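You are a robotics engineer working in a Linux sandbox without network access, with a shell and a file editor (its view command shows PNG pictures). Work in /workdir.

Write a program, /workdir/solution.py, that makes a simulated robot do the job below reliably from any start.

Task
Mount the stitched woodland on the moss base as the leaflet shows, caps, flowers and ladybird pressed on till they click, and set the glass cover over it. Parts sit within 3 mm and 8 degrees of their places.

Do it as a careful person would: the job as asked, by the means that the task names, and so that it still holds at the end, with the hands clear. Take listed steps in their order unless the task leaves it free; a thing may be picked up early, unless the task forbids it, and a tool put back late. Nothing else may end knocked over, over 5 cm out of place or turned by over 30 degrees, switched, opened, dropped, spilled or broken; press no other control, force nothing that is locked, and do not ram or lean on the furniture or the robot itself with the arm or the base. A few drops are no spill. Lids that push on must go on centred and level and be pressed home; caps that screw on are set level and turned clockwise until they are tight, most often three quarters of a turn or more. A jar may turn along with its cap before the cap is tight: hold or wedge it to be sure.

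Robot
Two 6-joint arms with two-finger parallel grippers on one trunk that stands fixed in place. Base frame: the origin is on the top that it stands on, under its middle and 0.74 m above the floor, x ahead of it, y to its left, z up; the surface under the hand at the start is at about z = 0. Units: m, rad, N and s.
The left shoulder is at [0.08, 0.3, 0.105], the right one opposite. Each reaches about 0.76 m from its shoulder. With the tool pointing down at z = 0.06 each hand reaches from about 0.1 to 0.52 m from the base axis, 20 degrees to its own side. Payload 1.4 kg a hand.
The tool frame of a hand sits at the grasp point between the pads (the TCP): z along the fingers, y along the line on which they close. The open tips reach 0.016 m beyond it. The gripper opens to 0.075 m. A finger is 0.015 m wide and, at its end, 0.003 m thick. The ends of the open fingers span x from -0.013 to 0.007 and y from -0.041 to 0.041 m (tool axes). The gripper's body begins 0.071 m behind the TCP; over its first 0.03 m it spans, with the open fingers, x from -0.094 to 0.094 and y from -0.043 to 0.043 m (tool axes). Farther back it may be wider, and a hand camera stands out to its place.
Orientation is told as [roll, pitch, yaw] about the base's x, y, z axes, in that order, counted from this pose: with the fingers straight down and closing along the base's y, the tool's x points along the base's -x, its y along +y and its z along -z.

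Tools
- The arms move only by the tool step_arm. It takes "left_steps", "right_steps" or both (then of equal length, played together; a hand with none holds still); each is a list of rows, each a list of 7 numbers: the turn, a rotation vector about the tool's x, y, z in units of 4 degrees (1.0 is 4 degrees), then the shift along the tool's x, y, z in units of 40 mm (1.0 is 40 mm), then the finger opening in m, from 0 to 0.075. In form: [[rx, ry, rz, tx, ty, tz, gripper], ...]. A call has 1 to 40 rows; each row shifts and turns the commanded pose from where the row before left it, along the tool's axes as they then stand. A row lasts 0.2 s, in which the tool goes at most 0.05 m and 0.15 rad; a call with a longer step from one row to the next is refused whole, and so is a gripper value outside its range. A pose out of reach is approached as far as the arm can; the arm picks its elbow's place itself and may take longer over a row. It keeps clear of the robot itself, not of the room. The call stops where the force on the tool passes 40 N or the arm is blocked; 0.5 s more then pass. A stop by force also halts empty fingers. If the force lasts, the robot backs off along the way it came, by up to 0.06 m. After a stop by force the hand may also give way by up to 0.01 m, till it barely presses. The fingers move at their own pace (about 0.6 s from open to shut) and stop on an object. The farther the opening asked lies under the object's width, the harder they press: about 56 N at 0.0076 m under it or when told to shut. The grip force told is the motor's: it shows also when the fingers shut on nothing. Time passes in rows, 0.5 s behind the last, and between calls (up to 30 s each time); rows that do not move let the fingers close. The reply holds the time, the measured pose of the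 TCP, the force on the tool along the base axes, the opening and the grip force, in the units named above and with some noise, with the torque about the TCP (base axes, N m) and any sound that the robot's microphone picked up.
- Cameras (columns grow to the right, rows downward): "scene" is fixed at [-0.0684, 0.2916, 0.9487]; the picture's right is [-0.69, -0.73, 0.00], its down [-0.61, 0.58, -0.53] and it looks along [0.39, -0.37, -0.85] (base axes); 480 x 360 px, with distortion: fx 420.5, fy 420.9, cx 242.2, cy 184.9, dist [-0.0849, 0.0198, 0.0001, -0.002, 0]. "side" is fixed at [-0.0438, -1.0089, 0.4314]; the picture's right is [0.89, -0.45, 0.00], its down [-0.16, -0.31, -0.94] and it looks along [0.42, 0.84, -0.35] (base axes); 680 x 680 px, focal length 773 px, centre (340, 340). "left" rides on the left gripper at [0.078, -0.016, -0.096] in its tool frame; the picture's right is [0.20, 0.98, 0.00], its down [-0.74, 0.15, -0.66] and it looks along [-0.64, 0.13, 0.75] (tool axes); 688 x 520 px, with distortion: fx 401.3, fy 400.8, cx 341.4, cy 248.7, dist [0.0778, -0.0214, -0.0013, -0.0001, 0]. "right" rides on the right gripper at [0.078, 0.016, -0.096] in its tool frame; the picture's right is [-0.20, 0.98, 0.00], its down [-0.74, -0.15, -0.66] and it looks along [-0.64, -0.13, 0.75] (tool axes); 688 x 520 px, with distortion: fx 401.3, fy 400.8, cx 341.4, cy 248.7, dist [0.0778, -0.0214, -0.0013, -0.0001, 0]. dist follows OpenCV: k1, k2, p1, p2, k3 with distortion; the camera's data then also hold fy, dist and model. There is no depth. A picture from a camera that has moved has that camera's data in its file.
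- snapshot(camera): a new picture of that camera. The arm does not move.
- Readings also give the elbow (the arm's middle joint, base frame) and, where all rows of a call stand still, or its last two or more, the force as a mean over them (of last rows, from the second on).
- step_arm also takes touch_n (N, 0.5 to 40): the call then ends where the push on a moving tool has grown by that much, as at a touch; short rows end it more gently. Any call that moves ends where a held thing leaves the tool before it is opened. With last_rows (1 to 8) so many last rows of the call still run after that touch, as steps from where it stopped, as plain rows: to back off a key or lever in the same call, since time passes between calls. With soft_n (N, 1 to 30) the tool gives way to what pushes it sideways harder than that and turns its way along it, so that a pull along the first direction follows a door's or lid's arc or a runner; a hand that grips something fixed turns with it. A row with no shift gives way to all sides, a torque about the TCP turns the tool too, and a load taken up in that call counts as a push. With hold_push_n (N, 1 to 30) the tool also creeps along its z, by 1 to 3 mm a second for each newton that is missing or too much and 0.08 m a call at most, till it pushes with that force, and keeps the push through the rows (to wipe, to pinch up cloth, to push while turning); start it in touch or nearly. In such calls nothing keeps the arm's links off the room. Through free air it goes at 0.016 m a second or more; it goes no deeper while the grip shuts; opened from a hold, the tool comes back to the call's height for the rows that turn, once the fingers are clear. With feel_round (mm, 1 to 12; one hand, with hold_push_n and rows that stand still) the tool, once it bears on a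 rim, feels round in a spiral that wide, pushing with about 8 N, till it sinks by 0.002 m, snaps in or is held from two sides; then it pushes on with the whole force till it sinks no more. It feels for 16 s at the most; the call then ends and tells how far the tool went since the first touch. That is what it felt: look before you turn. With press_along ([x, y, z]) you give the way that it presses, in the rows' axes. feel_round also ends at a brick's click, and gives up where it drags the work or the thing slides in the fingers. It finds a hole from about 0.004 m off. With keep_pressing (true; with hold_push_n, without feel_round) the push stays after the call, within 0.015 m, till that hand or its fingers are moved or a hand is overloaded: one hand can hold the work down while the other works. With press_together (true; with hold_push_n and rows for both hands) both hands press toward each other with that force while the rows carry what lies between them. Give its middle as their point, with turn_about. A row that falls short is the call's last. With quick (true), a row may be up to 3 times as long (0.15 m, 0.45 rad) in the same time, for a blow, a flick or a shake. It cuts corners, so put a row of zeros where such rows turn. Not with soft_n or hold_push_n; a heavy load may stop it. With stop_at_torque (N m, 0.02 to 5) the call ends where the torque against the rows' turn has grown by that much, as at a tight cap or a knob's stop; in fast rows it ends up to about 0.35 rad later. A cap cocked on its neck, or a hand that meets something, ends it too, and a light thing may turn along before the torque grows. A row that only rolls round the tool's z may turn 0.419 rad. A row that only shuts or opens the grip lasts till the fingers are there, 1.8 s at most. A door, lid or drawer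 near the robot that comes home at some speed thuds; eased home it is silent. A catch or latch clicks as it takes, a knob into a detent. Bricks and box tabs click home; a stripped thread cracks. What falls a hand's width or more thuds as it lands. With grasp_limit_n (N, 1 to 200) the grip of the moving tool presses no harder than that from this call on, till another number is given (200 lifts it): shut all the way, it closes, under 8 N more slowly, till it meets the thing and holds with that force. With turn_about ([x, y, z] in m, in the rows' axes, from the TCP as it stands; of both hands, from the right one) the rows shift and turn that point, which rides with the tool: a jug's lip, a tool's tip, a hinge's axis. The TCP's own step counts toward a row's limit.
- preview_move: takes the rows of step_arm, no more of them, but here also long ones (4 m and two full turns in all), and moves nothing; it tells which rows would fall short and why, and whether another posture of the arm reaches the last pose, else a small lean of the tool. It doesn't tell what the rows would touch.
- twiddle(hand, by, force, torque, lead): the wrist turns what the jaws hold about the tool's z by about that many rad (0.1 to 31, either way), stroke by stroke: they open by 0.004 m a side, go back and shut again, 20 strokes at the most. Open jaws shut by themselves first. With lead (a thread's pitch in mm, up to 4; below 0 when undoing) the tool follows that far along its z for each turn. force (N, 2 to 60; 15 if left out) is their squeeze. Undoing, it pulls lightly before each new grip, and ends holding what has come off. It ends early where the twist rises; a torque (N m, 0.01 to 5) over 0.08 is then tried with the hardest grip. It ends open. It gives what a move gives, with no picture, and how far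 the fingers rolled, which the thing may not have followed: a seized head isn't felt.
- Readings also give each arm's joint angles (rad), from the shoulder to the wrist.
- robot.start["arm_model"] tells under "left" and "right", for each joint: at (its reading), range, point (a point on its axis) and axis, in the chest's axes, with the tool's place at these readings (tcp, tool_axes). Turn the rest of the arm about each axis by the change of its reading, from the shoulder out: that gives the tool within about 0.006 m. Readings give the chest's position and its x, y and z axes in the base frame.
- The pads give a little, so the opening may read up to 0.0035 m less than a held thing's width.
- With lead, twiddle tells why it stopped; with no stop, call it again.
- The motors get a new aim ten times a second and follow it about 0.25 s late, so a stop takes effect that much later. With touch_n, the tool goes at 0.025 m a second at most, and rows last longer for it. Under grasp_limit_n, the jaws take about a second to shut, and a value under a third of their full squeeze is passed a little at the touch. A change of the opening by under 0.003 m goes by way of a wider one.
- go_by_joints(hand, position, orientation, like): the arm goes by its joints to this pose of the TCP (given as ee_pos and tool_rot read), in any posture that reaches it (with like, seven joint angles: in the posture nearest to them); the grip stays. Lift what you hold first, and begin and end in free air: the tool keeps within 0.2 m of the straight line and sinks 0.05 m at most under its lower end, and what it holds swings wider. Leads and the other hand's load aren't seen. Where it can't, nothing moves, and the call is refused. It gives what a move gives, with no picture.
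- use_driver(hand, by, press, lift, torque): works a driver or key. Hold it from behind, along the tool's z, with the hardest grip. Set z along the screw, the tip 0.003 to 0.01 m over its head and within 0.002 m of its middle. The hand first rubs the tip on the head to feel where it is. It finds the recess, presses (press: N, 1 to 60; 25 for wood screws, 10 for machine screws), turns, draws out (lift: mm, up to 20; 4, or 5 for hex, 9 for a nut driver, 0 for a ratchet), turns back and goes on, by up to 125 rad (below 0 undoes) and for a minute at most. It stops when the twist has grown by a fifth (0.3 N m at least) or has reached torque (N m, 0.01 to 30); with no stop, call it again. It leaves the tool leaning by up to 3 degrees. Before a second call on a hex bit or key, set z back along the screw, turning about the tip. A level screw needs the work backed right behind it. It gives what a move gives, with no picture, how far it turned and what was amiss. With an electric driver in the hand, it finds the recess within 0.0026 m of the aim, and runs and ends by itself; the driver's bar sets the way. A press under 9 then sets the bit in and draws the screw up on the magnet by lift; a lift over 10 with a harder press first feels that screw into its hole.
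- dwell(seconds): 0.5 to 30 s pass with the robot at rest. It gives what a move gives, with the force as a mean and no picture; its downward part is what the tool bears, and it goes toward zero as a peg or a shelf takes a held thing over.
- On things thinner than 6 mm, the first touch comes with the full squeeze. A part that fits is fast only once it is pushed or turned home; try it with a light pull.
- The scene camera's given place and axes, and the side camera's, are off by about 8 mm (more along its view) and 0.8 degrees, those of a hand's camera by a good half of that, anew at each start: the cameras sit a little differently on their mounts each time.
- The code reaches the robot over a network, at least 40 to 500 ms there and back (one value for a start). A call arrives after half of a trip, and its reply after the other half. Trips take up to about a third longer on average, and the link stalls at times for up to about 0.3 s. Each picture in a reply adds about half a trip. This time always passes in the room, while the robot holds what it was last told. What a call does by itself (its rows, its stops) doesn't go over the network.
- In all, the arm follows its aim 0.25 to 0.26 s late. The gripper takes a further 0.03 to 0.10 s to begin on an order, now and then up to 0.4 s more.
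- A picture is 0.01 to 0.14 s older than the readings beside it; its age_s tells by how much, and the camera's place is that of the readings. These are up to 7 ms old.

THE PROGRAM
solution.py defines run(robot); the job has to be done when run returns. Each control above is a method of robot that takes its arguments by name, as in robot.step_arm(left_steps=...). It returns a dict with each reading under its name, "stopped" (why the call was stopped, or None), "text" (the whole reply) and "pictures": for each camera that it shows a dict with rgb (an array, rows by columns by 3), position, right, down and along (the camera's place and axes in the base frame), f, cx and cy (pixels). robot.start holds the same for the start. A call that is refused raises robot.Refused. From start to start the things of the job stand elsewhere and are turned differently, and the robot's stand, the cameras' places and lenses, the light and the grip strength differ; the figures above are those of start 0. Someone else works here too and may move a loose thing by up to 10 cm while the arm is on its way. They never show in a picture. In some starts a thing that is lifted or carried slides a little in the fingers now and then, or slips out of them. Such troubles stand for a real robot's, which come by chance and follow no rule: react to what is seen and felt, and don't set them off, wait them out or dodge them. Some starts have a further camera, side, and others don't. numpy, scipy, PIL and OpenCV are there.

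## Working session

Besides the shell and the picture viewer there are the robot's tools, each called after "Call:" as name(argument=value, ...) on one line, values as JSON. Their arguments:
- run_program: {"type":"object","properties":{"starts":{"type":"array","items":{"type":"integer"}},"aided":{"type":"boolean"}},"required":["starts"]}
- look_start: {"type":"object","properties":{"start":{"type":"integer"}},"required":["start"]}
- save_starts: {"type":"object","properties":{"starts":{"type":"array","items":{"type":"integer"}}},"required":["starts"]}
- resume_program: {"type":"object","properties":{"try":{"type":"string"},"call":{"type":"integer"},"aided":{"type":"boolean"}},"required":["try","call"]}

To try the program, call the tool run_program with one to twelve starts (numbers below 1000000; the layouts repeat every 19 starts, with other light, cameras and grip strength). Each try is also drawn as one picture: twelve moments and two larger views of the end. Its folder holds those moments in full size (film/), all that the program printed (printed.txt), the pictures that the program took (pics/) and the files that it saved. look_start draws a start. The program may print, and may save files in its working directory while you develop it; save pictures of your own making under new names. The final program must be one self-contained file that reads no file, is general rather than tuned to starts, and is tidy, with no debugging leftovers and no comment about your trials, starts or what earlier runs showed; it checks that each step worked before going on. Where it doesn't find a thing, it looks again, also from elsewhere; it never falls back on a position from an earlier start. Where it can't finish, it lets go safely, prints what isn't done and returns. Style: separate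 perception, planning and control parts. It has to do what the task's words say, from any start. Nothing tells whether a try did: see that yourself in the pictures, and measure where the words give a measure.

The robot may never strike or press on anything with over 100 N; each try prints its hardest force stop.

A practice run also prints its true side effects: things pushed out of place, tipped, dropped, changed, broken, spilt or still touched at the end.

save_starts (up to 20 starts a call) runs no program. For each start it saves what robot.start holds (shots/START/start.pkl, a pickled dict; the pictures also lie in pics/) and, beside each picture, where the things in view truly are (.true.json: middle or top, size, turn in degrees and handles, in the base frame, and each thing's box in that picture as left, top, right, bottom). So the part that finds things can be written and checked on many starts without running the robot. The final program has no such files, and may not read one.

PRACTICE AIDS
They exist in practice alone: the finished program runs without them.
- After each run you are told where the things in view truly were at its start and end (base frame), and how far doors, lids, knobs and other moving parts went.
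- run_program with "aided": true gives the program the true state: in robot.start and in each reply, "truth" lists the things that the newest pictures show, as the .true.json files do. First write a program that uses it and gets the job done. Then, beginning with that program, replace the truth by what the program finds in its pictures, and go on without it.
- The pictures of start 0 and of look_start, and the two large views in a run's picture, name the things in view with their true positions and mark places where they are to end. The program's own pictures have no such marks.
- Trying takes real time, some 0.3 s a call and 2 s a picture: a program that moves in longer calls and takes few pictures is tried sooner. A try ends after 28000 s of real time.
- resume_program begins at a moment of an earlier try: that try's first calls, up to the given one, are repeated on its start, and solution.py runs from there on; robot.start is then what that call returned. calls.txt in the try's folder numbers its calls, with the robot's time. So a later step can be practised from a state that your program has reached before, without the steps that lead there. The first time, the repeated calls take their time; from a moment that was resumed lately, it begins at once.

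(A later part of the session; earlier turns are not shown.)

```bash
cd /workdir; cat src/90_job.py src/50_parts.py
```

```text
# =============================================================================================
# The job
# =============================================================================================

LEAFLET_STEPS = (("acorn", "snail"), ("stalk",), ("fern", "stem"), ("cap", "flower"),
                 ("ladybird",), ("cover",))
TRIES_AT_A_TIME, MOST_FAILURES = 3, 12
AWKWARD_PICK = 12                    # the cost above which a part is rather pushed clear first


class Job:
    def __init__(self, robot):
        self.scene, self.rng = Scene(), np.random.default_rng(0)
        self.arms = Arms(robot, self.scene, self.rng)
        self.watcher = Watcher(self.scene, self.arms)
        self.handler = Handler(self.scene, self.arms, self.watcher, self.rng)
        self.fitter = Fitter(self.scene, self.arms, self.watcher, self.handler)
        self.troubles = []           # those from which it has still to recover, the latest last

    def follow(self, part, route):
        """Does the next stage of the route."""
        arm = self.arms.of[route.hand]
        if route.pick:
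            self.handler.pick(arm, part, route.grip, route.pick)
        elif route.takers:
            self.handler.hand_over(arm, route.takers)
        elif route.spot is not None:
            self.handler.set_down(arm, route.spot)
        elif part.shape.kind == "cover":
            self.fitter.set_cover(arm)
        else:
            self.fitter.mount(arm)

    def clear_way(self, part):
        """Puts aside a loose part that keeps the hands from this one, or else moves this one."""
        loose = sorted((other for other in self.scene.resting()
                        if other is not part and not other.mounted),
                       key=lambda other: ball_gaps(placed(other.pose, other.shape.balls),
                                                   np.r_[part.middle, 0][None]).min())[:4]
        groups = [[other] for other in loose] + [loose[:2], loose]
        blockers = (other for group in groups
                    if RoutePlanner(self.scene, part, self.rng, group).plan().hand
                    for other in group)
        for other in itertools.chain(blockers, [part]):
            route = RoutePlanner(self.scene, other, self.rng).plan_aside(part.middle)
            if route.hand:
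                self.follow(other, route)
                return self.follow(other, replace(route, pick=None))
        push = RoutePlanner(self.scene, part, self.rng).plan_push()
        if push is None:
            raise Trouble(f"no hand can bring the {part.name} to its place")
        self.handler.slide(part, push)

    def groundwork(self, part):
        """The mounted parts that are worth another look before this one is picked up."""
        if part.shape.kind == "cover":
            return [other for other in self.scene.parts if other is not part]
        return [self.scene.bearer(part)] if part.failures and self.scene.bearer(part) else []

    def advance(self, part):
        """Brings the part one stage nearer to its seat."""
        if part.pose is None:
            raise Lost(f"the {part.name} has not been found", part)
        if part in self.scene.resting() and not self.watcher.inspect(self.groundwork(part)):
            raise Trouble(f"something has come off that must be there before the {part.name}")
        planner = RoutePlanner(self.scene, part, self.rng)
        route = planner.plan()
        push = route.pick and route.pick.cost > AWKWARD_PICK and planner.plan_push(route.pick.cost)
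        if push:
            self.handler.slide(part, push)
        elif route.hand:
            self.follow(part, route)
        elif part in self.scene.resting():
            self.clear_way(part)
        else:
            raise Slipped(f"the {part.name} cannot be mounted as it is held")

    def secure_load(self, arm, trouble):
        """Makes sure that the hand still holds its load, and frees it if it holds badly."""
        hand, part = arm.hand, arm.hand.load
        part.pose = hand.tool @ hand.hold
        arm.send([arm.aim] * 4)
        if hand.opening < 1.5 * MM:
            hand.load = None
            raise Lost(f"the {part.name} has dropped out of the {arm.name} hand", part)
        if part is arm.partner.hand.load:
            self.handler.let_go(arm, hand.opening + 9 * MM)
            return
        if self.scene.has_seat(part) and norm(self.fitter.offset(hand)) < norm(part.shape.lift):
            self.fitter.withdraw_load(arm)
        if isinstance(trouble, Slipped) and hand.load:
            self.handler.put_away(arm)

    def recover(self, trouble):
        """Finds out how things stand after the trouble."""
        for arm in self.arms:
            if arm.hand.load:
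                self.secure_load(arm, trouble)
        if isinstance(trouble, BaseMoved):
            self.arms.withdraw()
            self.watcher.seek_base()
        if isinstance(trouble, Lost) and trouble.part not in self.scene.loads():
            self.watcher.seek_again(trouble.part)

    def work_on(self, part):
        """Tries a few times to mount the part, and ends with empty hands if it can."""
        limit = min(part.failures + TRIES_AT_A_TIME, MOST_FAILURES)
        for _ in range(40):
            holders = [arm for arm in self.arms if arm.hand.load]
            try:
                if self.troubles:
                    self.recover(self.troubles[-1])
                    self.troubles.pop()
                elif holders and (part.failures >= limit or holders[0].hand.load is not part):
                    self.handler.put_away(holders[0])
                elif not self.is_due(part) or part.failures >= limit:
                    return
                else:
                    self.advance(part)
            except Trouble as trouble:
                print(f"Setback: {trouble}.")
                part.mishaps += ([arm.hand.tool for arm in self.arms],)
                self.troubles = self.troubles + [trouble] if len(self.troubles) < 4 else []

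    def is_due(self, part):
        """Whether the part is still to be mounted and all that must go before it is."""
        if part.shape.kind == "cover":
            return all(other.mounted != (other is part) for other in self.scene.parts)
        return not part.mounted and self.scene.has_seat(part)

    def assemble(self):
        """Goes through the leaflet's steps, coming back to parts that gave trouble."""
        parts = []
        for kinds in LEAFLET_STEPS:
            parts += [part for part in self.scene.parts if part.shape.kind in kinds]
            for part in filter(self.is_due, parts * 4):
                self.work_on(part)

    def finish(self):
        """Puts down whatever is still held, and takes the hands away."""
        for arm in self.arms:
            if arm.hand.load:
                with suppress(Trouble):
                    self.handler.put_away(arm)
        self.arms.withdraw()


def run(robot):
    job = Job(robot)
    try:
        job.watcher.survey()
        job.assemble()
    except Trouble as trouble:
        print(f"Giving up: {trouble}.")
    job.finish()
    missing = [part.name for part in job.scene.parts if not part.mounted]
    print(f"Not done: {', '.join(missing)}." if missing else "The woodland is mounted and covered.")


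# =============================================================================================
# Perception: the poses of the parts
# =============================================================================================

# How well a pose is known beforehand: shifts (mm) and turns (degrees) about x, y and z.
STANDING = np.array([30, 30, 3, 0.7, 0.7, 60])
LYING = np.array([30, 30, 3, 8, 8, 60])
NEARLY_KNOWN = np.array([4, 4, 0.6, 0.4, 0.4, 3])
CLOSE_AT_HAND = np.array([5, 5, 2, 0.4, 0.4, 3])
OFFERED = np.array([3, 3, 3, 0.5, 0.5, 0.5])
IN_HAND = np.array([2.5, 1, 0.1, 1, 2.5, 1])         # along the tool's axes
TIPPED = np.array([3, 2, 0.5, 8, 8, 1])              # along the tool's axes
PLAY = np.array([2, 2, 2, 0.01, 0.01, 0.01])
HANGING = np.array([8, 8, 4, 2, 2, 0.1])
IN_SEAT = np.array([0.3, 0.3, 3, 1.5, 1.5, 1.5])
ON_PLINTH = np.array([4, 4, 2, 0.1, 0.1, 0.1])
RING_HEIGHT, RING_THICKNESS = 2 * MM, 5.5 * MM


def ring_outline(view, pose):
    """The two edges of the cover's brass ring, in the form of outline()."""
    spokes = turn_z(np.arange(60) * np.pi / 30)[:, :3, 0]
    ring = spokes * COVER_RADIUS + Z * RING_HEIGHT
    across = unit(np.cross(np.cross(Z, spokes), ring - apply(inverse(pose), view.eye)))
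    points = np.vstack([ring + side * across * RING_THICKNESS / 2 for side in (1, -1)])
    pixels = view.project(apply(pose, points))
    return (points, pixels, unit(pixels - np.roll(pixels, len(ring), 0)),
            np.full(len(points), MATERIAL["brass"]))


def outline(view, shape, pose):
    """Points on the visible edges of a shape's pieces, their pixels, normals and materials."""
    if shape.kind == "cover":
        return ring_outline(view, pose)
    eye_height = apply(inverse(pose), view.eye)[2]
    pieces = []
    for material, corners in shape.pieces:
        pixels = view.project(apply(pose, corners))
        if not view.contains(pixels, -400).all():
            continue
        hull = cv2.convexHull(pixels.astype(np.float32), returnPoints=False)[:, 0]
        sides = pixels[np.roll(hull, -1)] - pixels[hull]
        normals = unit(sides[:, ::-1] * [1, -1])
        run = np.r_[0, np.cumsum(norm(sides, axis=1))]
        places = np.interp(np.arange(1, run[-1], 2 + run[-1] / 80), run, np.arange(len(run)))
        side, along = places.astype(int), places[:, None] % 1
        points = corners[hull[side]] * (1 - along) + corners[np.roll(hull, -1)[side]] * along
        depth = max(corners[:, 2].min() - eye_height, eye_height - corners[:, 2].max())
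        pieces.append((material, depth, points, normals[side],
                       normals, np.sum(normals * pixels[hull], 1)))
    edges = [(np.zeros((0, 3)), np.zeros((0, 2)), np.zeros((0, 2)), np.zeros(0, int))]
    for material, depth, points, normals, own, _ in pieces:
        pixels = view.project(apply(pose, points))
        shown = np.ones(len(points), bool)
        for other, other_depth, _, _, walls, offsets in pieces:
            if walls is not own and (other == material or other_depth < depth):
                shown &= ((pixels + normals) @ walls.T - offsets).max(1) > 0.5
                shown &= (pixels @ walls.T - offsets).max(1) > (0 if other == material else 1.5)
        edges.append((points[shown], pixels[shown], normals[shown], np.full(shown.sum(), material)))
    return [np.concatenate(column) for column in zip(*edges)]


def find_edges(view, shape, pose, reach):
    """How far out the picture has its edge at each point of the outline; NaN for no edge.

    Points at which something else may hide the shape are left out.
    """
    points, pixels, normals, materials = outline(view, shape, pose)
    steps = np.linspace(-reach, reach, 17)
    share = view.share(materials[:, None], pixels[:, None] + normals[:, None] * steps[:, None])
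    inner, outer = share[:, :-1], share[:, 1:]
    places = steps[:-1] + (inner - 0.5) / np.maximum(inner - outer, 1e-3) * reach / 8
    places = np.where((inner >= 0.5) & (outer < 0.5), places, np.inf)
    misses = np.take_along_axis(places, abs(places).argmin(1)[:, None], 1)[:, 0]
    found = np.isfinite(misses)
    beyond = view.material_at(pixels + normals * np.where(found, misses + 2.5, -1)[:, None])
    free = (beyond < ROBOT) | LOOK_ALIKES[materials].any(0)[beyond]
    return points[free], normals[free], np.where(found, misses, np.nan)[free]


def fit_pose(shape, views, guess, doubt, frame=None, reaches=(8, 4, 2, 2)):
    """The pose near the guess at which the shape's outline lies on the edges in the views.

    doubt is the spread of the guess along and about the axes of the frame, and reaches are how
    far (mm) edges are sought in each round.  Each view may be a little off as a whole, and its
    edges a little wide.
    """
    frame = shift(apply(guess, shape.middle)) if frame is None else frame
    pose, axes, pivot = guess, frame[:3, :3], apply(inverse(guess), frame[:3, 3])
    for reach in reaches:
        middle = apply(pose, pivot)
        so_far = np.r_[(middle - frame[:3, 3]) @ axes / MM,
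                       turn_vector(pose @ inverse(guess)) @ axes / DEG, np.zeros(3 * len(views))]
        stiffness = np.r_[doubt, np.ravel([(view.doubt, view.doubt, 0.25) for view in views])] ** -2.0
        slopes, misses, scales = [], [], []
        for k, view in enumerate(views):
            pixels = max(reach * MM * view.focal[0] / norm(middle - view.eye), 3)
            points, normals, miss = find_edges(view, shape, pose, pixels)
            found = ~np.isnan(miss)
            points, normals = apply(pose, points[found]), normals[found]
            moved = view.project(points[:, None] + np.eye(4, 3) * MM)
            gradient = np.einsum("nij,nj->ni", moved[:, :3] - moved[:, 3:], normals)
            slope = np.zeros((len(points), len(stiffness)))
            slope[:, :3] = gradient @ axes
            slope[:, 3:6] = np.cross(points - middle, gradient) @ axes * DEG / MM
            slope[:, 6 + 3 * k:9 + 3 * k] = np.c_[normals, np.ones(len(points))]
            slopes.append(slope)
            misses.append(miss[found])
            scales.append(np.full(len(points), pixels / 7))
        slope, miss, scale = map(np.concatenate, (slopes, misses, scales))
        move = np.zeros(len(stiffness))
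        for leniency in (3, 1.5, 1, 1):
            weighted = slope.T / (1 + ((miss - slope @ move) / (leniency * scale)) ** 2)
            move = np.linalg.solve(weighted @ slope + np.diag(stiffness),
                                   weighted @ miss - stiffness * so_far)
        pose = shift(axes @ move[:3] * MM) @ about(middle, turn(axes @ move[3:6] * DEG)) @ pose
    return pose


def agreement(shape, views, pose, lenient=False):
    """The share of the shape's outline that lies on edges in the views, from 0 to 1.

    If lenient, each view may show the shape some millimetres aside.
    """
    misses = []
    for view in views:
        seen = fit_pose(shape, [view], pose, PLAY, reaches=(7, 3, 2)) if lenient else pose
        reach = max(shape.roughness * view.focal[0] / norm(seen[:3, 3] - view.eye), 4)
        misses += list(find_edges(view, shape, seen, reach)[2] / reach)
    return np.nansum(1 - np.square(misses)) / (len(misses) + 5)


def is_absent(shape, views, pose):
    """Whether the views show mostly background where the shape should be.

    A fern is easily taken for the moss behind it, and the end of a peg for the holder.
    """
    points = apply(pose, shape.balls[:, :3])
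    seen = np.array([view.material_at(view.project(points)) for view in views])
    end_on = unit(apply(inverse(pose), [view.eye for view in views]))[:, 2:] < -0.9
    background = seen < np.where(end_on, HOLDER, BASE if shape.kind == "fern" else ROBOT)
    return np.mean(background) > 0.5 * np.mean(seen != ROBOT) + 0.1


def is_reversed(shape, views, pose):
    """Whether a lying rod fits the views clearly better with its ends exchanged."""
    if shape.kind not in ("stalk", "stem") or abs(pose[2, 2]) > 0.5:
        return False
    guess = about(apply(pose, shape.middle + 2.5 * MM * Z), turn_z(np.pi)) @ pose
    other = fit_pose(shape, views, guess, CLOSE_AT_HAND)
    return agreement(shape, views, other) > agreement(shape, views, pose) + 0.04


def fit_held(hand, views):
    """The pose of a hand's load, which may have slid or swung round, and its agreement.

    The outline of a squat part hardly shows how it is turned, so that takes strong evidence.
    """
    shape, tool, fits = hand.load.shape, hand.tool, []
    squat = shape.height < 0.044
    swings = DEG * np.array([0] if squat else [0, -12, 12, -25, 25, -45, 45, -70, 70])
    for slide, swing in itertools.product([0] if squat else [0, 8 * MM], swings):
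        guess = shift(-Z * slide) @ tool @ about(PADS, turn_y(swing)) @ hand.hold
        doubt = IN_HAND * np.repeat([1, 0.15 if squat else 1], 3) + bool(slide or swing)
        pose = fit_pose(shape, views, guess, doubt, tool @ shift(PADS), (6, 3, 1.5, 1.5))
        score = agreement(shape, views, pose)
        fits.append((pose, score - 0.12 * bool(slide or swing) - 0.05 * abs(swing)))
        if fits[-1][1] > 0.5:
            break
    if squat:
        pose = fit_pose(shape, views, tool @ hand.hold, TIPPED, tool @ shift(PADS), (6, 3, 1.5, 1.5))
        fits.append((pose, agreement(shape, views, pose) - (0.23 if shape.is_round else 0.09)))
    return max(fits, key=lambda fit: fit[1])


def clearest_views(views, shape, pose, count):
    """The views that show a place best, from directions that differ."""
    probes = apply(pose, shape.balls[:, :3])
    if shape.kind == "cover":
        probes = apply(pose, shape.corners[:24])
    lines = np.array([view.eye for view in views]) - probes.mean(0)
    worth = np.array([np.mean(view.material_at(view.project(probes)) != ROBOT) ** 2
                      for view in views]) / norm(lines, axis=1)
    chosen = []
    while len(chosen) < count and worth.max() > 0.05:
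        best = worth.argmax()
        chosen.append(views[best])
        worth *= np.minimum(0.4 + angle_between(lines, lines[best]), 1)
        worth[best] = 0
    return chosen


def guess_poses(scene, shape, rest, views):
    """Rough poses of a shape, resting in the given way, that put it on patches of its materials."""
    material = [m for m, _ in shape.pieces if MATERIALS[m] not in ("wood", "brass")][-1]
    corners = np.vstack([corners for m, corners in shape.pieces if m == material])
    headings = 1 if abs(rest[2, 2]) > 0.99 and shape.is_round else 24
    turned = turn_z(np.arange(headings) * np.pi / 12) @ rest
    centres, guesses = apply(turned, corners.mean(0)), []
    known = np.vstack([np.zeros(4)] + [placed(part.pose, part.shape.balls)
                                       for part in scene.resting() if part.seat is not None])
    for level in (0, HOLDER_HEIGHT, BASE_HEIGHT):
        for sunk in {0, PEG_LENGTH * (rest[2, 2] > 0.9 and level > 0 and shape.has_peg)}:
            spots = np.vstack([view.on_level(view.blobs[material], level - sunk + centres[0, 2])
                               for view in views])
            spots = spots[np.unique(np.rint(spots / (4 * MM)), axis=0, return_index=True)[1]]
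            grounded = abs(scene.ground_distance(spots * [1, 1, 0] + Z * level)) < 0.012
            vacant = ball_gaps(np.pad(spots, ((0, 0), (0, 1))), known) > 0
            spots = spots[grounded & vacant & is_within_reach(spots)]
            guesses.append((shift(spots[:, None] - centres) @ turned).reshape(-1, 4, 4))
    guesses = np.concatenate(guesses)
    probes = [(m, c.mean(0) + 0.33 * np.ptp(c, axis=0) * way)
              for m, c in shape.pieces for way in (X, -X, Z, -Z)]
    materials, points = (np.array(column) for column in zip(*probes))
    points = apply(guesses, points)
    own = np.isin(np.arange(len(MATERIALS)), materials)
    hits, looks = np.zeros(len(guesses)), np.full(len(guesses), len(probes) / 2)
    for view in views:
        near = view.contains(view.project(points[:, 0]), -60)
        seen = view.material_at(view.project(points[near]))
        hits[near] += own[seen].sum(1) + (seen == materials).sum(1)
        looks[near] += (own[seen] | (seen < ROBOT)).sum(1)
    score, best = hits / looks, []
    while len(best) < 8 and len(score) and score.max() > 0.6:
        k = score.argmax()
        best.append(guesses[k])
        apart = norm(points - points[k], axis=-1)[:, 2::4].max(1)
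        score *= np.interp(apart, [7 * MM, 10 * MM, 0.02 + 0.3 * shape.height], [0, 0.7, 1])
    if shape.kind == "snail":
        best += [pose @ shift(-5 * MM * X) @ turn_z(np.pi) for pose in best[:2]]
    return best


def guess_cover(views):
    """The place on the table at which most brass lies on a circle of the cover's size."""
    pitch = 4 * MM
    votes = np.zeros((300, 600), np.float32)
    corner = np.array([-0.2, -1.2, 0])
    for view in views:
        pixels = 2 * np.argwhere(view.labels == MATERIAL["brass"])[:, ::-1] + 0.5
        cells = np.rint((view.on_level(pixels, RING_HEIGHT) - corner) / pitch)[:, :2]
        cells = cells[np.all((cells >= 0) & (cells < votes.shape), 1)].astype(int)
        votes[cells[:, 0], cells[:, 1]] += 1
    ring = np.exp(-((norm(square_grid(0.11, pitch), axis=-1) - COVER_RADIUS) / pitch) ** 2)
    score = cv2.filter2D(np.sqrt(votes), -1, ring, borderType=cv2.BORDER_CONSTANT)
    return shift(corner + pitch * np.r_[np.unravel_index(score.argmax(), score.shape), 0])


def rate_guess(scene, part, views, guess, is_propped=False):
    """How surely, up to 1, the views show the part at rest near the guess; and its pose there."""
    shape, views = part.shape, clearest_views(views, part.shape, guess, 6)
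    if not views:
        return 0.0, guess
    shown = scene.exposed(shape, guess)
    pose = fit_pose(shown, views, guess, STANDING if guess[2, 2] > 0.99 else LYING)
    corners = apply(pose, shown.corners)
    afloat = 0 if scene.is_engaged(replace(part, pose=pose)) else scene.ground_distance(corners).min()
    unstable = (afloat / 0.025) ** 2 + (angle_between(pose[2, :3], guess[2, :3]) / 1.2) ** 2
    if is_propped:
        unusual = 0.05 if abs(scene.table_room(corners)).min() < 3 * MM else 0.1
    else:
        unusual = 0.1 * (not shape.has_peg and pose[2, 2] < 0.98)
    unlikely = unstable + unusual + 0.25 / len(views) ** 2 - 0.2 * (shape.kind == "cover")
    return agreement(shown, views, pose, lenient=True) - unlikely, pose


def candidate_poses(scene, part, views):
    """Scores and poses in which the views may show the part at rest."""
    def resting(rests, is_propped):
        return [rate_guess(scene, part, views, guess, is_propped)
                for rest in rests for guess in guess_poses(scene, part.shape, rest, views)]

    found = [rate_guess(scene, part, views, scene.seat(part))] if scene.has_seat(part) else []
    if part.shape.kind == "cover":
        return found + [rate_guess(scene, part, views, guess_cover(views))]
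    found += resting(part.shape.rests, False)
    if all(score < 0.8 for score, _ in found):
        found += resting(part.shape.leanings, True)
    return found


def find_parts(scene, parts, views, least_score):
    """Gives those of the parts a pose that the views show resting somewhere.

    Returns the places where the others may be.
    """
    candidates = [(score, pose, part) for part in parts
                  for score, pose in candidate_poses(scene, part, views)]
    hints = {}
    for score, pose, part in sorted(candidates, key=lambda candidate: -candidate[0]):
        if part.pose is None and score > 0.2 and not scene.is_taken(part, pose):
            if score > least_score:
                part.pose = pose
            else:
                hints.setdefault(part, apply(pose, part.shape.middle))
    return list(hints.values())


def is_well_seen(part, views):
    """Whether the views that agree on the part are near enough and far enough apart to fix it."""
    lines = [view.eye - part.middle for view in clearest_views(views, part.shape, part.pose, 6)
             if agreement(part.shape, [view], part.pose, lenient=True) > 0.3]
    knowledge = sum(((np.eye(3) - np.outer(unit(line), unit(line))) / (line @ line) for line in lines),
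                    np.zeros((3, 3)))
    return np.linalg.eigvalsh(knowledge)[0] > 2
```

```bash
cd /workdir; cat tl.sh; grep -n "stalk" runs/023_start69/trace.txt | cut -c1-190 | head -70
```

```text
#!/bin/bash
# tl.sh run start from to [exclude]
awk -v a=$3 -v b=$4 '$1>=a && $1<=b' runs/$(printf %03d $1)_start$2/trace.txt | grep -vE " base \[| X (mount|pick|recover|set_down|try_seat)|settle|> (recover|try_seat|let_go|lower|close_on)|${5:-zzz}" | cut -c1-5,19-${W:-150} | sed 's/  */ /g;s/\[ /[/g'
411: 282  712.1   130  plan short stalk cost 1.3 left 13/29/0 pick 
412: 282  712.1   130  > pick ('left', 'short stalk', '[109.7 595.7   0.1] r[  0.2  -0.1 -13.1]')
415: 285  721.7   131   confirm short stalk 0.72 [-0.7  2.   0.3] r[0.  0.1 0.1]
418: 286  725.7   131   > close_on ('left', 'short stalk', '13/29/0')
424: 289  729.4   131  plan short stalk cost 0.4 left 13/30/3 
425: 289  729.4   131  > mount ('left', 'short stalk')
467: 313  777.5   134   seated True short stalk 0.76 [ 0. -0. -0.] r[0. 0. 0.] T [-0.  -0.4  0.5] tilt 0
472: 314  777.5   134    seated True short stalk 0.91 [-0.1  0.1  0.9] r[-0.1 -0.2  0. ] T [-0.  -0.4  0.5] tilt 0
473: 314  777.5   135  plan medium stalk cost 1.1 left 13/49/-10 pick 
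474: 314  777.5   135  > pick ('left', 'medium stalk', '[410.4 590.8   6.6] r[-0.1 -0.1 12.6]')
477: 316  786.1   136   confirm medium stalk 0.60 [-0.3 -0.7 -2.1] r[-0.   0.2 -0.3]
480: 317  789.9   136   > close_on ('left', 'medium stalk', '13/49/-10')
486: 323  798.8   136  plan medium stalk cost 0.5 left 13/48/-7 
487: 323  798.8   136  > mount ('left', 'medium stalk')
529: 348  847.5   138   seated True medium stalk 0.53 [0. 0. 0.] r[0. 0. 0.] 
534: 349  847.5   139    seated True medium stalk 0.60 [-0.1  0.3  0.6] r[-0.4 -0.2  0. ] 
535: 349  847.5   141  plan tall stalk cost 1.0 left 13/39/-10 pick 
536: 349  847.5   141  > pick ('left', 'tall stalk', '[116.  645.6  -1.7] r[ 0.1  0.3 -2.8]')
539: 351  856.4   141   confirm tall stalk 0.39 [ 1.5  1.6 -1.8] r[-0.1 -0.2 -0.5]
542: 352  861.5   141   > close_on ('left', 'tall stalk', '13/39/-10')
548: 356  866.7   141  plan tall stalk cost 0.5 left 13/40/-11 
549: 356  866.7   141  > mount ('left', 'tall stalk')
591: 380  915.6   144   seated True tall stalk 0.64 [ 0. -0. -0.] r[0. 0. 0.] 
596: 381  915.6   144    seated True tall stalk 0.54 [-0.   0.2  0.2] r[-0.1  0.1  0. ] 
1635: 947 2105.2   221  seated True tall stalk 0.51 [0.1 0.2 0.4] r[-0.2  0.1 -0. ] 
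```

```bash
cd /workdir; cat src/30_kit.py src/35_scene.py
```

```text
# =============================================================================================
# Models: the kit
# =============================================================================================

# The base's frame lies on the moss, x to the right and y to the back as seen from its name plate.
BASE_HEIGHT, PLINTH_HEIGHT, HOLDER_HEIGHT = 0.034, 0.018, 0.018
BASE_RADIUS, MOSS_RADIUS, COVER_RADIUS = 0.106, 0.089, 0.090
SOCKETS = MM * np.array([[-47.9, 7.8, 0], [-53.4, -41.9, 0], [2.5, 32.1, 0], [-20.8, -20.7, 0],
                         [19.9, -19.3, 0], [61.4, -2.1, 0], [44.0, -52.9, 0], [-42.8, 51.5, 0],
                         [46.6, 44.5, 0], [-8.0, -59.3, 0]])
FIRST_SLOT = 7
HOLDER_SIZE = np.array([0.226, 0.270])
PEG_LENGTH = 12 * MM

MATERIALS = ("other", "table", "holder", "base", "robot", "knob", "brass", "wood", "stalk", "stem",
             "collar", "dark frond", "light frond", "nut", "husk", "shell", "snail", "red", "brown",
             "yellow", "ladybird", "calyx", "white", "blue")
MATERIAL = {name: index for index, name in enumerate(MATERIALS)}
OTHER, TABLE, HOLDER, BASE, ROBOT = range(5)


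def lathe(material, *profile):
    """A convex, round piece from (radius, z) pairs in mm."""
    angles = np.arange(24) * np.pi / 12
    return MATERIAL[material], MM * np.array([[r * np.cos(a), r * np.sin(a), z]
                                              for r, z in profile for a in angles])


def slab(material, *corners):
    """A convex piece from (x, y, z) corners in mm, mirrored in y."""
    return MATERIAL[material], MM * np.array([[x, s * y, z] for x, y, z in corners for s in (1, -1)])


def block(material, *corners):
    """A convex piece from (x, y, z) corners in mm, mirrored in x and y."""
    return slab(material, *[(s * x, y, z) for x, y, z in corners for s in (1, -1)])


def dome(material, radius, wall, height):
    return lathe(material, (radius, 0), *[(radius * np.cos(a), wall + (height - wall) * np.sin(a))
                                          for a in np.linspace(0, np.pi / 2, 7)])


@dataclass(eq=False)
class Shape:
    """A stack of convex pieces (material, corners); its frame is at its foot, with z up."""
    kind: str
    pieces: list

    @cached_property
    def corners(self):
        return np.vstack([corners for _, corners in self.pieces])

    @cached_property
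    def height(self):
        return self.corners[:, 2].max()

    @property
    def middle(self):
        return Z * self.height / 2

    @property
    def has_peg(self):
        return self.pieces[0][0] == MATERIAL["wood"]

    @property
    def is_round(self):
        return self.kind not in ("fern", "snail")

    @property
    def snaps_on(self):
        return self.kind in ("cap", "flower", "ladybird")

    @property
    def entry(self):
        """How far above its seat the shape begins to engage."""
        return PEG_LENGTH if self.has_peg else MM * {"ladybird": 4, "cover": 16}.get(self.kind, 7)

    @property
    def lift(self):
        """The step up from its seat to where the shape is clear."""
        return Z * (0.145 if self.kind == "cover" else 0.026 if self.has_peg else 0.018)

    @property
    def roughness(self):
        """How far the true outline strays from the modelled one."""
        return MM * {"fern": 3, "knob": 3, "flower": 2, "snail": 2}.get(self.kind, 1.3)

    @property
    def weight(self):
        """In N, as far as the arms feel it."""
        return 4.2 if self.kind == "cover" else 0.0

    @cached_property
    def without_foot(self):
        """What shows of the shape when its peg is in a socket or its rim is round the moss."""
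        if self.kind == "cover":
            return Shape("knob", self.pieces[1:])
        return Shape(self.kind, self.pieces[self.has_peg:])

    def grounded(self, turns):
        return shift(-Z * apply(turns, self.corners)[..., 2:].min(1)) @ turns

    @cached_property
    def rests(self):
        """The ways in which the shape can rest on level ground, the upright one first."""
        tilts = {"fern": [0, 93], "snail": [0, 90, -90], "acorn": [0, 92], "stalk": [0, 93],
                 "stem": [0, 90], "cover": [0], "flower": [0, 66, 170]}.get(self.kind, [0, 90, 180])
        return self.grounded(turn_x(np.array(tilts) * DEG))

    @cached_property
    def leanings(self):
        """Further ways in which it can rest when something props it up."""
        tilts = [18, 42, 68, 115] if self.has_peg else [25, 120, 150]
        spins = {"fern": [0, 90], "snail": [0, 180]}.get(self.kind, [0])
        pairs = list(itertools.product(tilts, spins))
        if not self.is_round:
            pairs += [(92, spin) for spin in (-90, -45, 45, 90)]
        tilts, spins = np.transpose(pairs) * DEG
        return self.grounded(turn_x(tilts) @ turn_z(spins))

    def spins(self, loose=False):
        """The turns about its own axis that leave the shape as it is.

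        With loose, also those that closing fingers undo.
        """
        if self.is_round:
            return turn_z(np.arange(24) * np.pi / 12)
        slack = np.array([0, -7, 7, -14, 14] if loose else [0]) * DEG
        return turn_z(np.r_[slack, slack + np.pi] if self.kind == "fern" else slack)

    def nearest_alike(self, seat, pose):
        """Of the poses in which the shape looks as it does at the seat, the nearest to the pose."""
        if self.is_round:
            upright = turn_onto(pose[:3, 2], seat[:3, 2]) @ pose
            return seat @ turn_z(heading(inverse(seat) @ upright))
        return max(seat @ self.spins(), key=lambda alike: alike[:3, 0] @ pose[:3, 0])

    @cached_property
    def hulls(self):
        return [ConvexHull(corners) for _, corners in self.pieces]

    @cached_property
    def skin(self):
        """Points all over the surface."""
        faces = np.vstack([hull.points[hull.simplices] for hull in self.hulls])
        return np.linspace(faces, np.roll(faces, 1, 1), 12).reshape(-1, 3)

    def gaps(self, balls):
        """How far at least each ball, given in the shape's frame, is from the shape."""
        return np.min([(balls[:, :3] @ hull.equations[:, :3].T + hull.equations[:, 3]).max(1)
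                       for hull in self.hulls], 0) - balls[:, 3]

    @cached_property
    def balls(self):
        """A few balls that together fill the shape and stand out from it only a little."""
        balls = []
        for (_, corners), hull in zip(self.pieces, self.hulls):
            pitch = max(1.5 * MM, (hull.volume / 900) ** (1 / 3))
            axes = [np.linspace(low, high, 2 * int((high - low) / pitch / 2) + 3)
                    for low, high in zip(corners.min(0), corners.max(0))]
            points = np.vstack([np.stack(np.meshgrid(*axes), -1).reshape(-1, 3), corners])
            depth = -(points @ hull.equations[:, :3].T + hull.equations[:, 3]).max(1)
            points, radii = points[depth > -1e-6], depth[depth > -1e-6] + 0.6 * pitch
            covers = cdist(points, points) < radii[:, None] + 0.6 * pitch
            while covers.size:
                best = covers.sum(1).argmax()
                balls.append([*points[best], radii[best]])
                covers = covers[:, ~covers[best]]
        return np.array(balls)


ROUND_PEG = lathe("wood", (3, 0), (4, 1), (4, 12))
FLAT_PEG = block("wood", (6.2, 1.8, 0), (7, 2.5, 0.8), (7, 2.5, 12))


def stud(height):
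    return lathe("wood", (3, height - 7), (3, height - 1), (2.1, height))


def stalk_shape(height):
    return Shape("stalk", [ROUND_PEG, lathe("stalk", (8.3, 12), (8.5, 14), (8.2, 17), (6.7, 25)),
                           lathe("stalk", (6.7, 25), (6.5, height - 7)), stud(height)])


def stem_shape(height):
    return Shape("stem", [ROUND_PEG, lathe("stem", (7, 12), (7, 15), (4.9, 18)),
                          lathe("stem", (4.9, 18), (4.9, height - 11)),
                          lathe("stem", (4.9, height - 11), (6.6, height - 8.7), (6.6, height - 7)),
                          stud(height)])


def fern_shape(frond, height):
    return Shape("fern", [
        FLAT_PEG,
        block("collar", (8.2, 4.2, 12), (10, 4.4, 13.7), (8.4, 6, 13.7), (10, 4.4, 22.6),
              (8.4, 6, 22.6), (8.2, 4.2, 24.3)),
        block(frond, (2.5, 2, 24.3), (12, 0.5, 28.5), (8, 2.5, 31), (14.4, 0.5, 35),
              (2.5, 2.3, height - 6), (1, 1, height))])


def acorn_shape():
    return Shape("acorn", [ROUND_PEG, lathe("husk", (6.0, 12), (9.5, 17), (9.5, 24)),
                           lathe("nut", (8.2, 24), (8.2, 32), (6.1, 38.8), (1.2, 42))])


def snail_shape():
    return Shape("snail", [
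        FLAT_PEG,
        slab("snail", (-20, 0.5, 14), (-14, 2, 12), (-13, 4.5, 14.7), (-10, 2, 18), (0, 4, 12),
             (0, 7, 15.3), (4, 3, 19), (14, 3, 12), (14, 5.6, 15.3), (15, 2.5, 18), (20, 1.5, 15.3)),
        slab("shell", (-11.7, 3.5, 26), (-10.8, 3.5, 30), (-8, 3.5, 33.7), (-3.5, 3.3, 35.8),
             (2, 3.3, 34.8), (5.8, 3.3, 31.3), (7.3, 3.3, 27.5), (-1, 3.3, 20), (-4.5, 3.5, 19),
             (-8.5, 3.5, 19.8), (-11, 3.5, 22.3), (-7, 6.7, 23), (-7, 6.7, 29), (0, 6.7, 31),
             (3, 6.7, 27))])


def cap_shape(colour, radius, height, *more):
    return Shape("cap", [dome(colour, radius, 8, height), *more])


def flower_shape(colour):
    return Shape("flower", [lathe("calyx", (8.7, 0), (12, 10.5)),
                            lathe(colour, (12, 10.5), (14.3, 12.5), (11, 14.5), (3.5, 17))])


def ladybird_shape():
    return Shape("ladybird", [lathe("ladybird", (9, 0), (9, 7.5), (7.6, 10.3), (4.5, 12.6),
                                    (0, 13.3))])


def cover_shape():
    return Shape("cover", [dome("other", 95, 90, 148),
                           lathe("knob", (9, 156), (13.5, 160), (13.5, 177), (8, 181))])


@dataclass(eq=False)
class Part:
    name: str
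    shape: Shape
    seat: object = None              # a socket's index, or the name of the part it is pressed on
    pose: np.ndarray = None
    mounted: bool = False
    clicked: bool = False
    mishaps: tuple = ()              # the poses of both tools at each time that it gave trouble

    @property
    def failures(self):
        return len(self.mishaps)

    @property
    def middle(self):
        return apply(self.pose, self.shape.middle)


def make_kit():
    """The parts in the order of the leaflet."""
    return [Part("inner acorn", acorn_shape(), 3), Part("outer acorn", acorn_shape(), 6),
            Part("snail", snail_shape(), 9),
            Part("short stalk", stalk_shape(45), 4), Part("medium stalk", stalk_shape(65), 0),
            Part("tall stalk", stalk_shape(87), 2),
            Part("tall fern", fern_shape("dark frond", 99), 7),
            Part("short fern", fern_shape("light frond", 81), 8),
            Part("short stem", stem_shape(53), 1), Part("tall stem", stem_shape(79), 5),
            Part("yellow cap", cap_shape("yellow", 17, 17.5), "short stalk"),
            Part("white flower", flower_shape("white"), "short stem"),
            Part("brown cap", cap_shape("brown", 21, 20), "medium stalk"),
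            Part("blue flower", flower_shape("blue"), "tall stem"),
            Part("red cap", cap_shape("red", 26, 23, lathe("brass", (2.2, 23), (2.2, 26.2), (1.4, 27))),
                 "tall stalk"),
            Part("ladybird", ladybird_shape(), "red cap"),
            Part("cover", cover_shape())]


# =============================================================================================
# Models: the scene as it is believed to be
# =============================================================================================

# The raster on which things that are not of the kit are mapped.
CLUTTER_CORNER, CLUTTER_PITCH, CLUTTER_CELLS = np.array([-0.2, -1.1, 0.0]), 0.01, (115, 220, 45)


@dataclass(eq=False)
class Hand:
    """The state of one arm."""
    name: str
    kinematics: Kinematics
    q: np.ndarray = None
    opening: float = FULL_OPENING
    load: Part = None
    hold: np.ndarray = None          # the load's pose in the tool's frame
    grip: object = None              # the Grip in which it took the load
    certainty: float = 0.0           # how well the pictures agreed with the hold
    balance: np.ndarray = None       # the colour gains of its camera

    @property
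    def side(self):
        return SIDES[self.name]

    @property
    def tool(self):
        return self.kinematics.tool(self.q)

    @property
    def bears_weight(self):
        return self.load is not None and self.load.shape.weight > 0

    def balls(self, q):
        """The bulk of hand, load and arm at the joint angles q (may be a batch)."""
        *links, tool = self.kinematics.frames(q)
        balls = [placed(tool, hand_balls(self.side, self.opening))]
        if self.load is not None:
            balls.append(placed(tool @ self.hold, self.load.shape.balls))
        return np.concatenate(balls + list(map(placed, links, LINK_BALLS)), -2)

    def own_gap(self, q, balls):
        """The gap to its own upper arm and to the stand, which the robot itself watches over."""
        return np.minimum(self_gap(self.side, q),
                          (stand_distance(balls[..., :3]) - balls[..., 3]).min(-1))


class Scene:
    def __init__(self):
        self.hands = {name: Hand(name, Kinematics(side)) for name, side in SIDES.items()}
        self.parts = make_kit()
        self.base = None
        self.holder = None
        self.clutter = None
        self.sought = list(self.parts)

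    def other(self, hand):
        return self.hands["left" if hand.name == "right" else "right"]

    def part(self, name):
        return next(part for part in self.parts if part.name == name)

    def bearer(self, part):
        """The part onto which this one is pressed, if any."""
        return self.part(part.seat) if isinstance(part.seat, str) else None

    def seat(self, part):
        """The pose in which the part is to end."""
        bearer = self.bearer(part)
        if bearer:
            return bearer.pose @ shift(Z * bearer.shape.pieces[-1][1][:, 2].min())
        if part.seat is None:
            return self.base @ shift(Z * (PLINTH_HEIGHT - BASE_HEIGHT))
        return self.base @ shift(SOCKETS[part.seat] - Z * PEG_LENGTH)

    def has_seat(self, part):
        """Whether what the part goes on is ready for it."""
        return self.bearer(part) is None or self.bearer(part).mounted

    def is_seated(self, part):
        if part.pose is None or not self.has_seat(part):
            return False
        if part.shape.snaps_on:
            return part.clicked and norm((part.pose - self.seat(part))[:3, 3]) < 7 * MM
        seat = part.shape.nearest_alike(self.seat(part), part.pose)
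        play = 2.5 * MM * (part.shape.kind == "cover")     # between its rim and the moss
        x, y, z = apply(part.pose - seat, part.shape.middle)
        return (norm([x, y, max(z, -z / 4)]) < 3 * MM + play
                and norm(turn_vector(inverse(seat) @ part.pose)) < 8 * DEG)

    def is_engaged(self, part):
        """Whether the part is at least some way in its socket, on its stud or over the woodland."""
        if not self.has_seat(part):
            return False
        pose = inverse(self.seat(part)) @ part.pose
        if part.shape.kind == "cover":
            return norm(pose[:2, 3]) < 0.04 and pose[2, 3] < 0.12
        return (norm(pose[:2, 3]) < 9 * MM and pose[2, 2] > 0.94
                and -0.016 < pose[2, 3] < 0.75 * part.shape.entry)

    def move_base(self, pose):
        """Moves the base with all that is mounted on it."""
        for part in self.parts:
            if part.mounted:
                part.pose = pose @ inverse(self.base) @ part.pose
        self.base = pose

    def exposed(self, shape, pose):
        """What shows of a shape at the pose: its foot may be sunk in the base or the holder."""
        return shape.without_foot if self.ground_distance(apply(pose, 5 * MM * Z)) < 0 else shape

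    def loads(self):
        return [hand.load for hand in self.hands.values()]

    def resting(self):
        """The parts whose place is known and that no hand holds."""
        return [part for part in self.parts if part.pose is not None and part not in self.loads()]

    def is_taken(self, part, pose):
        """Whether the part at the pose would lie deep in another whose place is known."""
        balls = placed(pose, part.shape.balls)
        return any(ball_gaps(balls, placed(other.pose, other.shape.balls)).min()
                   < (-0.03 if "cover" in (part.name, other.name) else -8 * MM)
                   for other in self.resting()
                   if other is not self.bearer(part) and not (other.mounted and part.seat is None))

    def set_clutter(self, heights):
        levels = np.arange(CLUTTER_CELLS[2]) * CLUTTER_PITCH
        free = levels >= heights[..., None]
        self.clutter = ((distance_transform_edt(free) - 0.5) * CLUTTER_PITCH).astype(np.float32)

    def outside_holder(self, points):
        local = abs(apply(inverse(self.holder), points)[..., :2]) - HOLDER_SIZE / 2
        return prism_distance(local[..., 0], local[..., 1])

    def table_room(self, points):
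        """How far points on the table are from the base and the holder."""
        room = norm(points[..., :2] - self.base[:2, 3], axis=-1) - BASE_RADIUS
        return room if self.holder is None else np.minimum(room, self.outside_holder(points))

    def ground_distance(self, points):
        """How far points are from the table, the base and the holder."""
        gap = z = points[..., 2]
        if self.base is not None:
            radius = norm(points[..., :2] - self.base[:2, 3], axis=-1)
            gap = np.minimum(gap, prism_distance(radius - MOSS_RADIUS, z - BASE_HEIGHT))
            gap = np.minimum(gap, prism_distance(radius - BASE_RADIUS, z - PLINTH_HEIGHT))
        if self.holder is not None:
            gap = np.minimum(gap, prism_distance(self.outside_holder(points), z - HOLDER_HEIGHT))
        return gap

    def stranger_distance(self, points):
        """How far points are from the clutter and from where sought parts may be."""
        gap = self.clutter_distance(points)
        unseen = [part.shape.height for part in self.sought if part.pose is None]
        if unseen:
            x, y, z = np.moveaxis(points, -1, 0)
            off_feet = np.hypot(x - 0.06, abs(y) - 0.3)
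            gap = np.minimum(gap, z - np.minimum(max(unseen) + 0.01, off_feet + 0.03))
        return gap

    def clutter_distance(self, points):
        cells = np.rint((points - CLUTTER_CORNER) / CLUTTER_PITCH).astype(int)
        index = np.ravel_multi_index(np.moveaxis(cells, -1, 0), CLUTTER_CELLS, mode="clip")
        return self.clutter.ravel()[index]
```

```bash
cd /workdir; head -60 runs/023_start69/trace.txt | cut -c1-170; cat t_sv2.py; cat rl.py; cat mv.py
```

```text
   0    0.0     1  > survey 
   2    2.8     1   look left #0
   4    7.7     1   travel left [ 0.8  -0.3   1.35  1.3   0.    0.  ] miss [ 1.3 -1.1  1.2]
   5    7.7     1   look left #1
   7   10.9     1   look right #2
   9   15.9     1   travel right [-0.8  -0.3   1.35  1.3  -0.   -0.  ] miss [ 1.4 -1.6 -1. ]
  10   15.9     1   look right #3
  12   20.7     1   travel left [ 0.75 -0.12  1.44  1.45  0.    0.  ] miss [-0.8  2.1  1.9]
  13   20.7     1   look left #4
  14   24.3     1   travel left [ 1.5  -0.12  1.44  1.45  0.    0.  ] miss [-0.8 -0.   1.8]
  15   24.3     1   look left #5
  16   29.6     1   travel left [ 1.35  0.03  1.28  1.45 -0.7  -1.65] miss [-1.8  0.3 -0.7]
  17   29.6     1   look left #6
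  18   33.2     1   travel left [ 0.6   0.03  1.28  1.45 -0.7  -1.65] miss [-0.2 -1.6 -2. ]
  19   33.2     1   look left #7
  20   36.8     1   travel left [-0.15  0.03  1.28  1.45 -0.7  -1.65] miss [2.2 1.9 4.6]
  21   36.8     1   look left #8
  22   40.5     1   travel left [-0.9   0.03  1.28  1.45 -0.7  -1.65] miss [-0.1 -0.3  4.7]
  23   40.5     2   look left #9
  24   45.4     2   travel left [ 0.   -0.12  1.44  1.45  0.    0.  ] miss [1.  1.6 1.4]
  25   45.4     2   look left #10
  26   49.1     2   travel left [-0.75 -0.12  1.44  1.45  0.    0.  ] miss [0.3 1.7 0.9]
  27   49.1     2   look left #11
  28   55.4     2   travel left [-1.3  -0.08  1.45  1.42  0.85  1.7 ] miss [1.6 1.5 0.9]
  29   55.4     2   look left #12
  30   59.1     2   travel left [-0.55 -0.08  1.45  1.42  0.85  1.7 ] miss [ 0.9 -4.2 -1.6]
  31   59.1     2   look left #13
  32   62.8     2   travel left [ 0.2  -0.08  1.45  1.42  0.85  1.7 ] miss [ 3.4 -1.7 -1.9]
  33   62.8     2   look left #14
  34   66.6     2   travel left [ 0.95 -0.08  1.45  1.42  0.85  1.7 ] miss [1.8 2.2 2.1]
  35   66.6     2   look left #15
  37   71.3     2   travel right [-0.75 -0.12  1.44  1.45 -0.   -0.  ] miss [2.1 1.  2.7]
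  38   71.3     2   look right #16
  39   75.0     2   travel right [-1.5  -0.12  1.44  1.45 -0.   -0.  ] miss [-0.8  4.6  2.3]
  40   75.0     2   look right #17
  41   80.2     2   travel right [-1.35  0.03  1.28  1.45  0.7   1.65] miss [-0.7 -2.8  2. ]
  42   80.2     2   look right #18
  43   83.9     2   travel right [-0.6   0.03  1.28  1.45  0.7   1.65] miss [ 1.4 -3.4 -2.1]
  44   83.9     2   look right #19
  45   87.5     2   travel right [0.15 0.03 1.28 1.45 0.7  1.65] miss [-1.6 -1.4 -1. ]
  46   87.5     2   look right #20
  47   91.2     2   travel right [0.9  0.03 1.28 1.45 0.7  1.65] miss [-1.5 -3.3  3.3]
  48   91.2     2   look right #21
  49   96.2     2   travel right [-0.   -0.12  1.44  1.45 -0.   -0.  ] miss [ 4.6 -2.2 -0.2]
  50   96.2     3   look right #22
  51   99.8     3   travel right [ 0.75 -0.12  1.44  1.45 -0.   -0.  ] miss [-1.3 -0.4  1.6]
  52   99.8     3   look right #23
  53  106.1     3   travel right [ 1.3  -0.08  1.45  1.42 -0.85 -1.7 ] miss [ 0.  -1.5  0.3]
  54  106.1     3   look right #24
  55  109.8     3   travel right [ 0.55 -0.08  1.45  1.42 -0.85 -1.7 ] miss [ 2.5  2.7 -2.6]
  56  109.8     3   look right #25
  57  113.4     3   travel right [-0.2  -0.08  1.45  1.42 -0.85 -1.7 ] miss [-1.1  1.9  2.5]
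  58  113.4     3   look right #26
  59  117.1     3   travel right [-0.95 -0.08  1.45  1.42 -0.85 -1.7 ] miss [-1.2  0.4  3.1]
  60  117.1     3   look right #27
  60  117.1     3   > calibrate 
  63  134.6     8    travel left [ 0.71 -0.75  2.11  1.45 -0.72 -1.65] miss [0.6 2.2 1.6]
  64  134.6     8    look left #28
  65  141.6     8    travel left [-0.58 -0.75  1.93  1.45  0.12 -1.6 ] miss [-1.4 -0.2  0.5]
  66  141.6     8    look left #29
"""t_sv2.py run starts: survey again with the present code; differences from the run's poses"""
from rl import *
import sol
for s in sys.argv[2:]:
    d=rdir(int(sys.argv[1]),int(s));L=views(d);S=scene_of(pickle.load(open(d+'/cache.pkl','rb')))
    V=[];tru={}
    for l in L:
        if not l['tag'].startswith('/survey'): break
        v=rgb(l['v']);h=S.hands[v.hand];v.balance=h.balance;v.pose=h.kinematics.tool(v.q)@h.kinematics.mount;V.append(v.shed())
        for t in l['truth'] or []: tru[(t['name'],round(t['centre'][0],2))]=t
    T={p:p.pose for p in S.parts};SC={}
    for p in S.parts: p.pose=None
    cp=candidate_poses
    def c2(S,p,V):
        r=cp(S,p,V);SC[p]=sorted([x for x,_ in r])[::-1];return r
    sol.candidate_poses=c2
    t=time.process_time();find_parts(S,S.parts,V,.52);out=[]
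    for p in S.parts:
        if p.pose is None: out.append('%s NONE %.2f'%(p.name,SC[p][0]));continue
        e=min((norm(apply(p.pose-T[q],p.shape.middle))/MM,angle_between(p.pose[:3,2],T[q][:3,2])/DEG) for q in S.parts if T[q] is not None and (q is p or q.shape.kind=='acorn'==p.shape.kind))
        if e[0]>2.5 or e[1]>4: out.append('%s %.2f d%.0f %.0fdeg tilt %.0f'%(p.name,SC[p][0],*e,angle_between(p.pose[:3,2],Z)/DEG))
    print(s,'cpu %.0f'%(time.process_time()-t),out,'low:',' '.join('%s %.2f'%(p.name,SC[p][0]) for p in S.parts if SC[p][0]<.7),'odd:',{t['name']:t['tilt'] for t in tru.values() if 5<t.get('tilt',0)<85 or 96<t.get('tilt',0)<165},flush=True)
"""loading traced runs"""
from dev0 import *
import glob
def rdir(r,s): return glob.glob('/workdir/runs/%03d_start%d'%(r,s))[0]
def views(d):
    L=[];f=open(d+'/views.pkl','rb')
    while True:
        try: L.append(pickle.load(f))
        except Exception: break
    for k,l in enumerate(L): l['v'].file=d+'/v/%03d.png'%k
    return L
def rgb(v): v.rgb=cv2.imread(v.file)[...,::-1].copy();return v
def scene_of(d):
    S=Scene();S.base,S.holder=d['base'],d['holder']
    if 'clutter' in d: S.clutter=d['clutter'].astype('f4')
    for p in S.parts: p.pose=d['poses'][p.name];p.mounted=p.name in d['mounted']
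    for n,h in S.hands.items():
        e=d['hands'][n];h.kinematics=Kinematics(h.side,e['errors']);h.balance,h.q,h.opening,h.hold,h.grip=e['balance'],e['q'],e['opening'],e['hold'],e.get('grip');h.load=e['load'] and S.part(e['load'])
    return S
def mm(v): return np.round(np.asarray(v)/MM,1)
def ps(T): return '%s r%s'%(mm(T[:3,3]),np.round(turn_vector(T)/DEG,1))
"""mv.py run s:k s:k ... : full small pictures from several starts; env SEG, N, C"""
from rl import *
from ov import PAL
E=os.environ.get;r=int(sys.argv[1]);T=[];N=int(E('N',300));Ls={}
for a in sys.argv[2:]:
    s,k=map(int,a.split(':'));d=rdir(r,s);L=Ls.setdefault(s,None) or views(d);Ls[s]=L;v=rgb(L[k]['v']);v.balance=pickle.load(open(d+'/cache.pkl','rb'))['hands'][v.hand]['balance'];ims=[]
    for im in [v.rgb]+([PAL[v.labels].repeat(2,0).repeat(2,1)] if E('SEG') else []):
        if E('H'): h=int(E('H'));im=im[max(175-h,0):max(175-h,0)+2*h,344-h:344+h]
        ims.append(cv2.resize(np.ascontiguousarray(im[...,::-1]),(N,N*im.shape[0]//im.shape[1]),interpolation=cv2.INTER_AREA))
    cv2.putText(ims[0],a+' '+v.hand[0],(3,14),0,.5,(0,255,255));T.append(np.vstack(ims))
C=int(E('C',5));T+=[T[0]*0]*(-len(T)%C if len(T)>C else 0)
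cv2.imwrite('/workdir/v/a.png',np.vstack([np.hstack(T[i:i+C]) for i in range(0,len(T),C)]))
```

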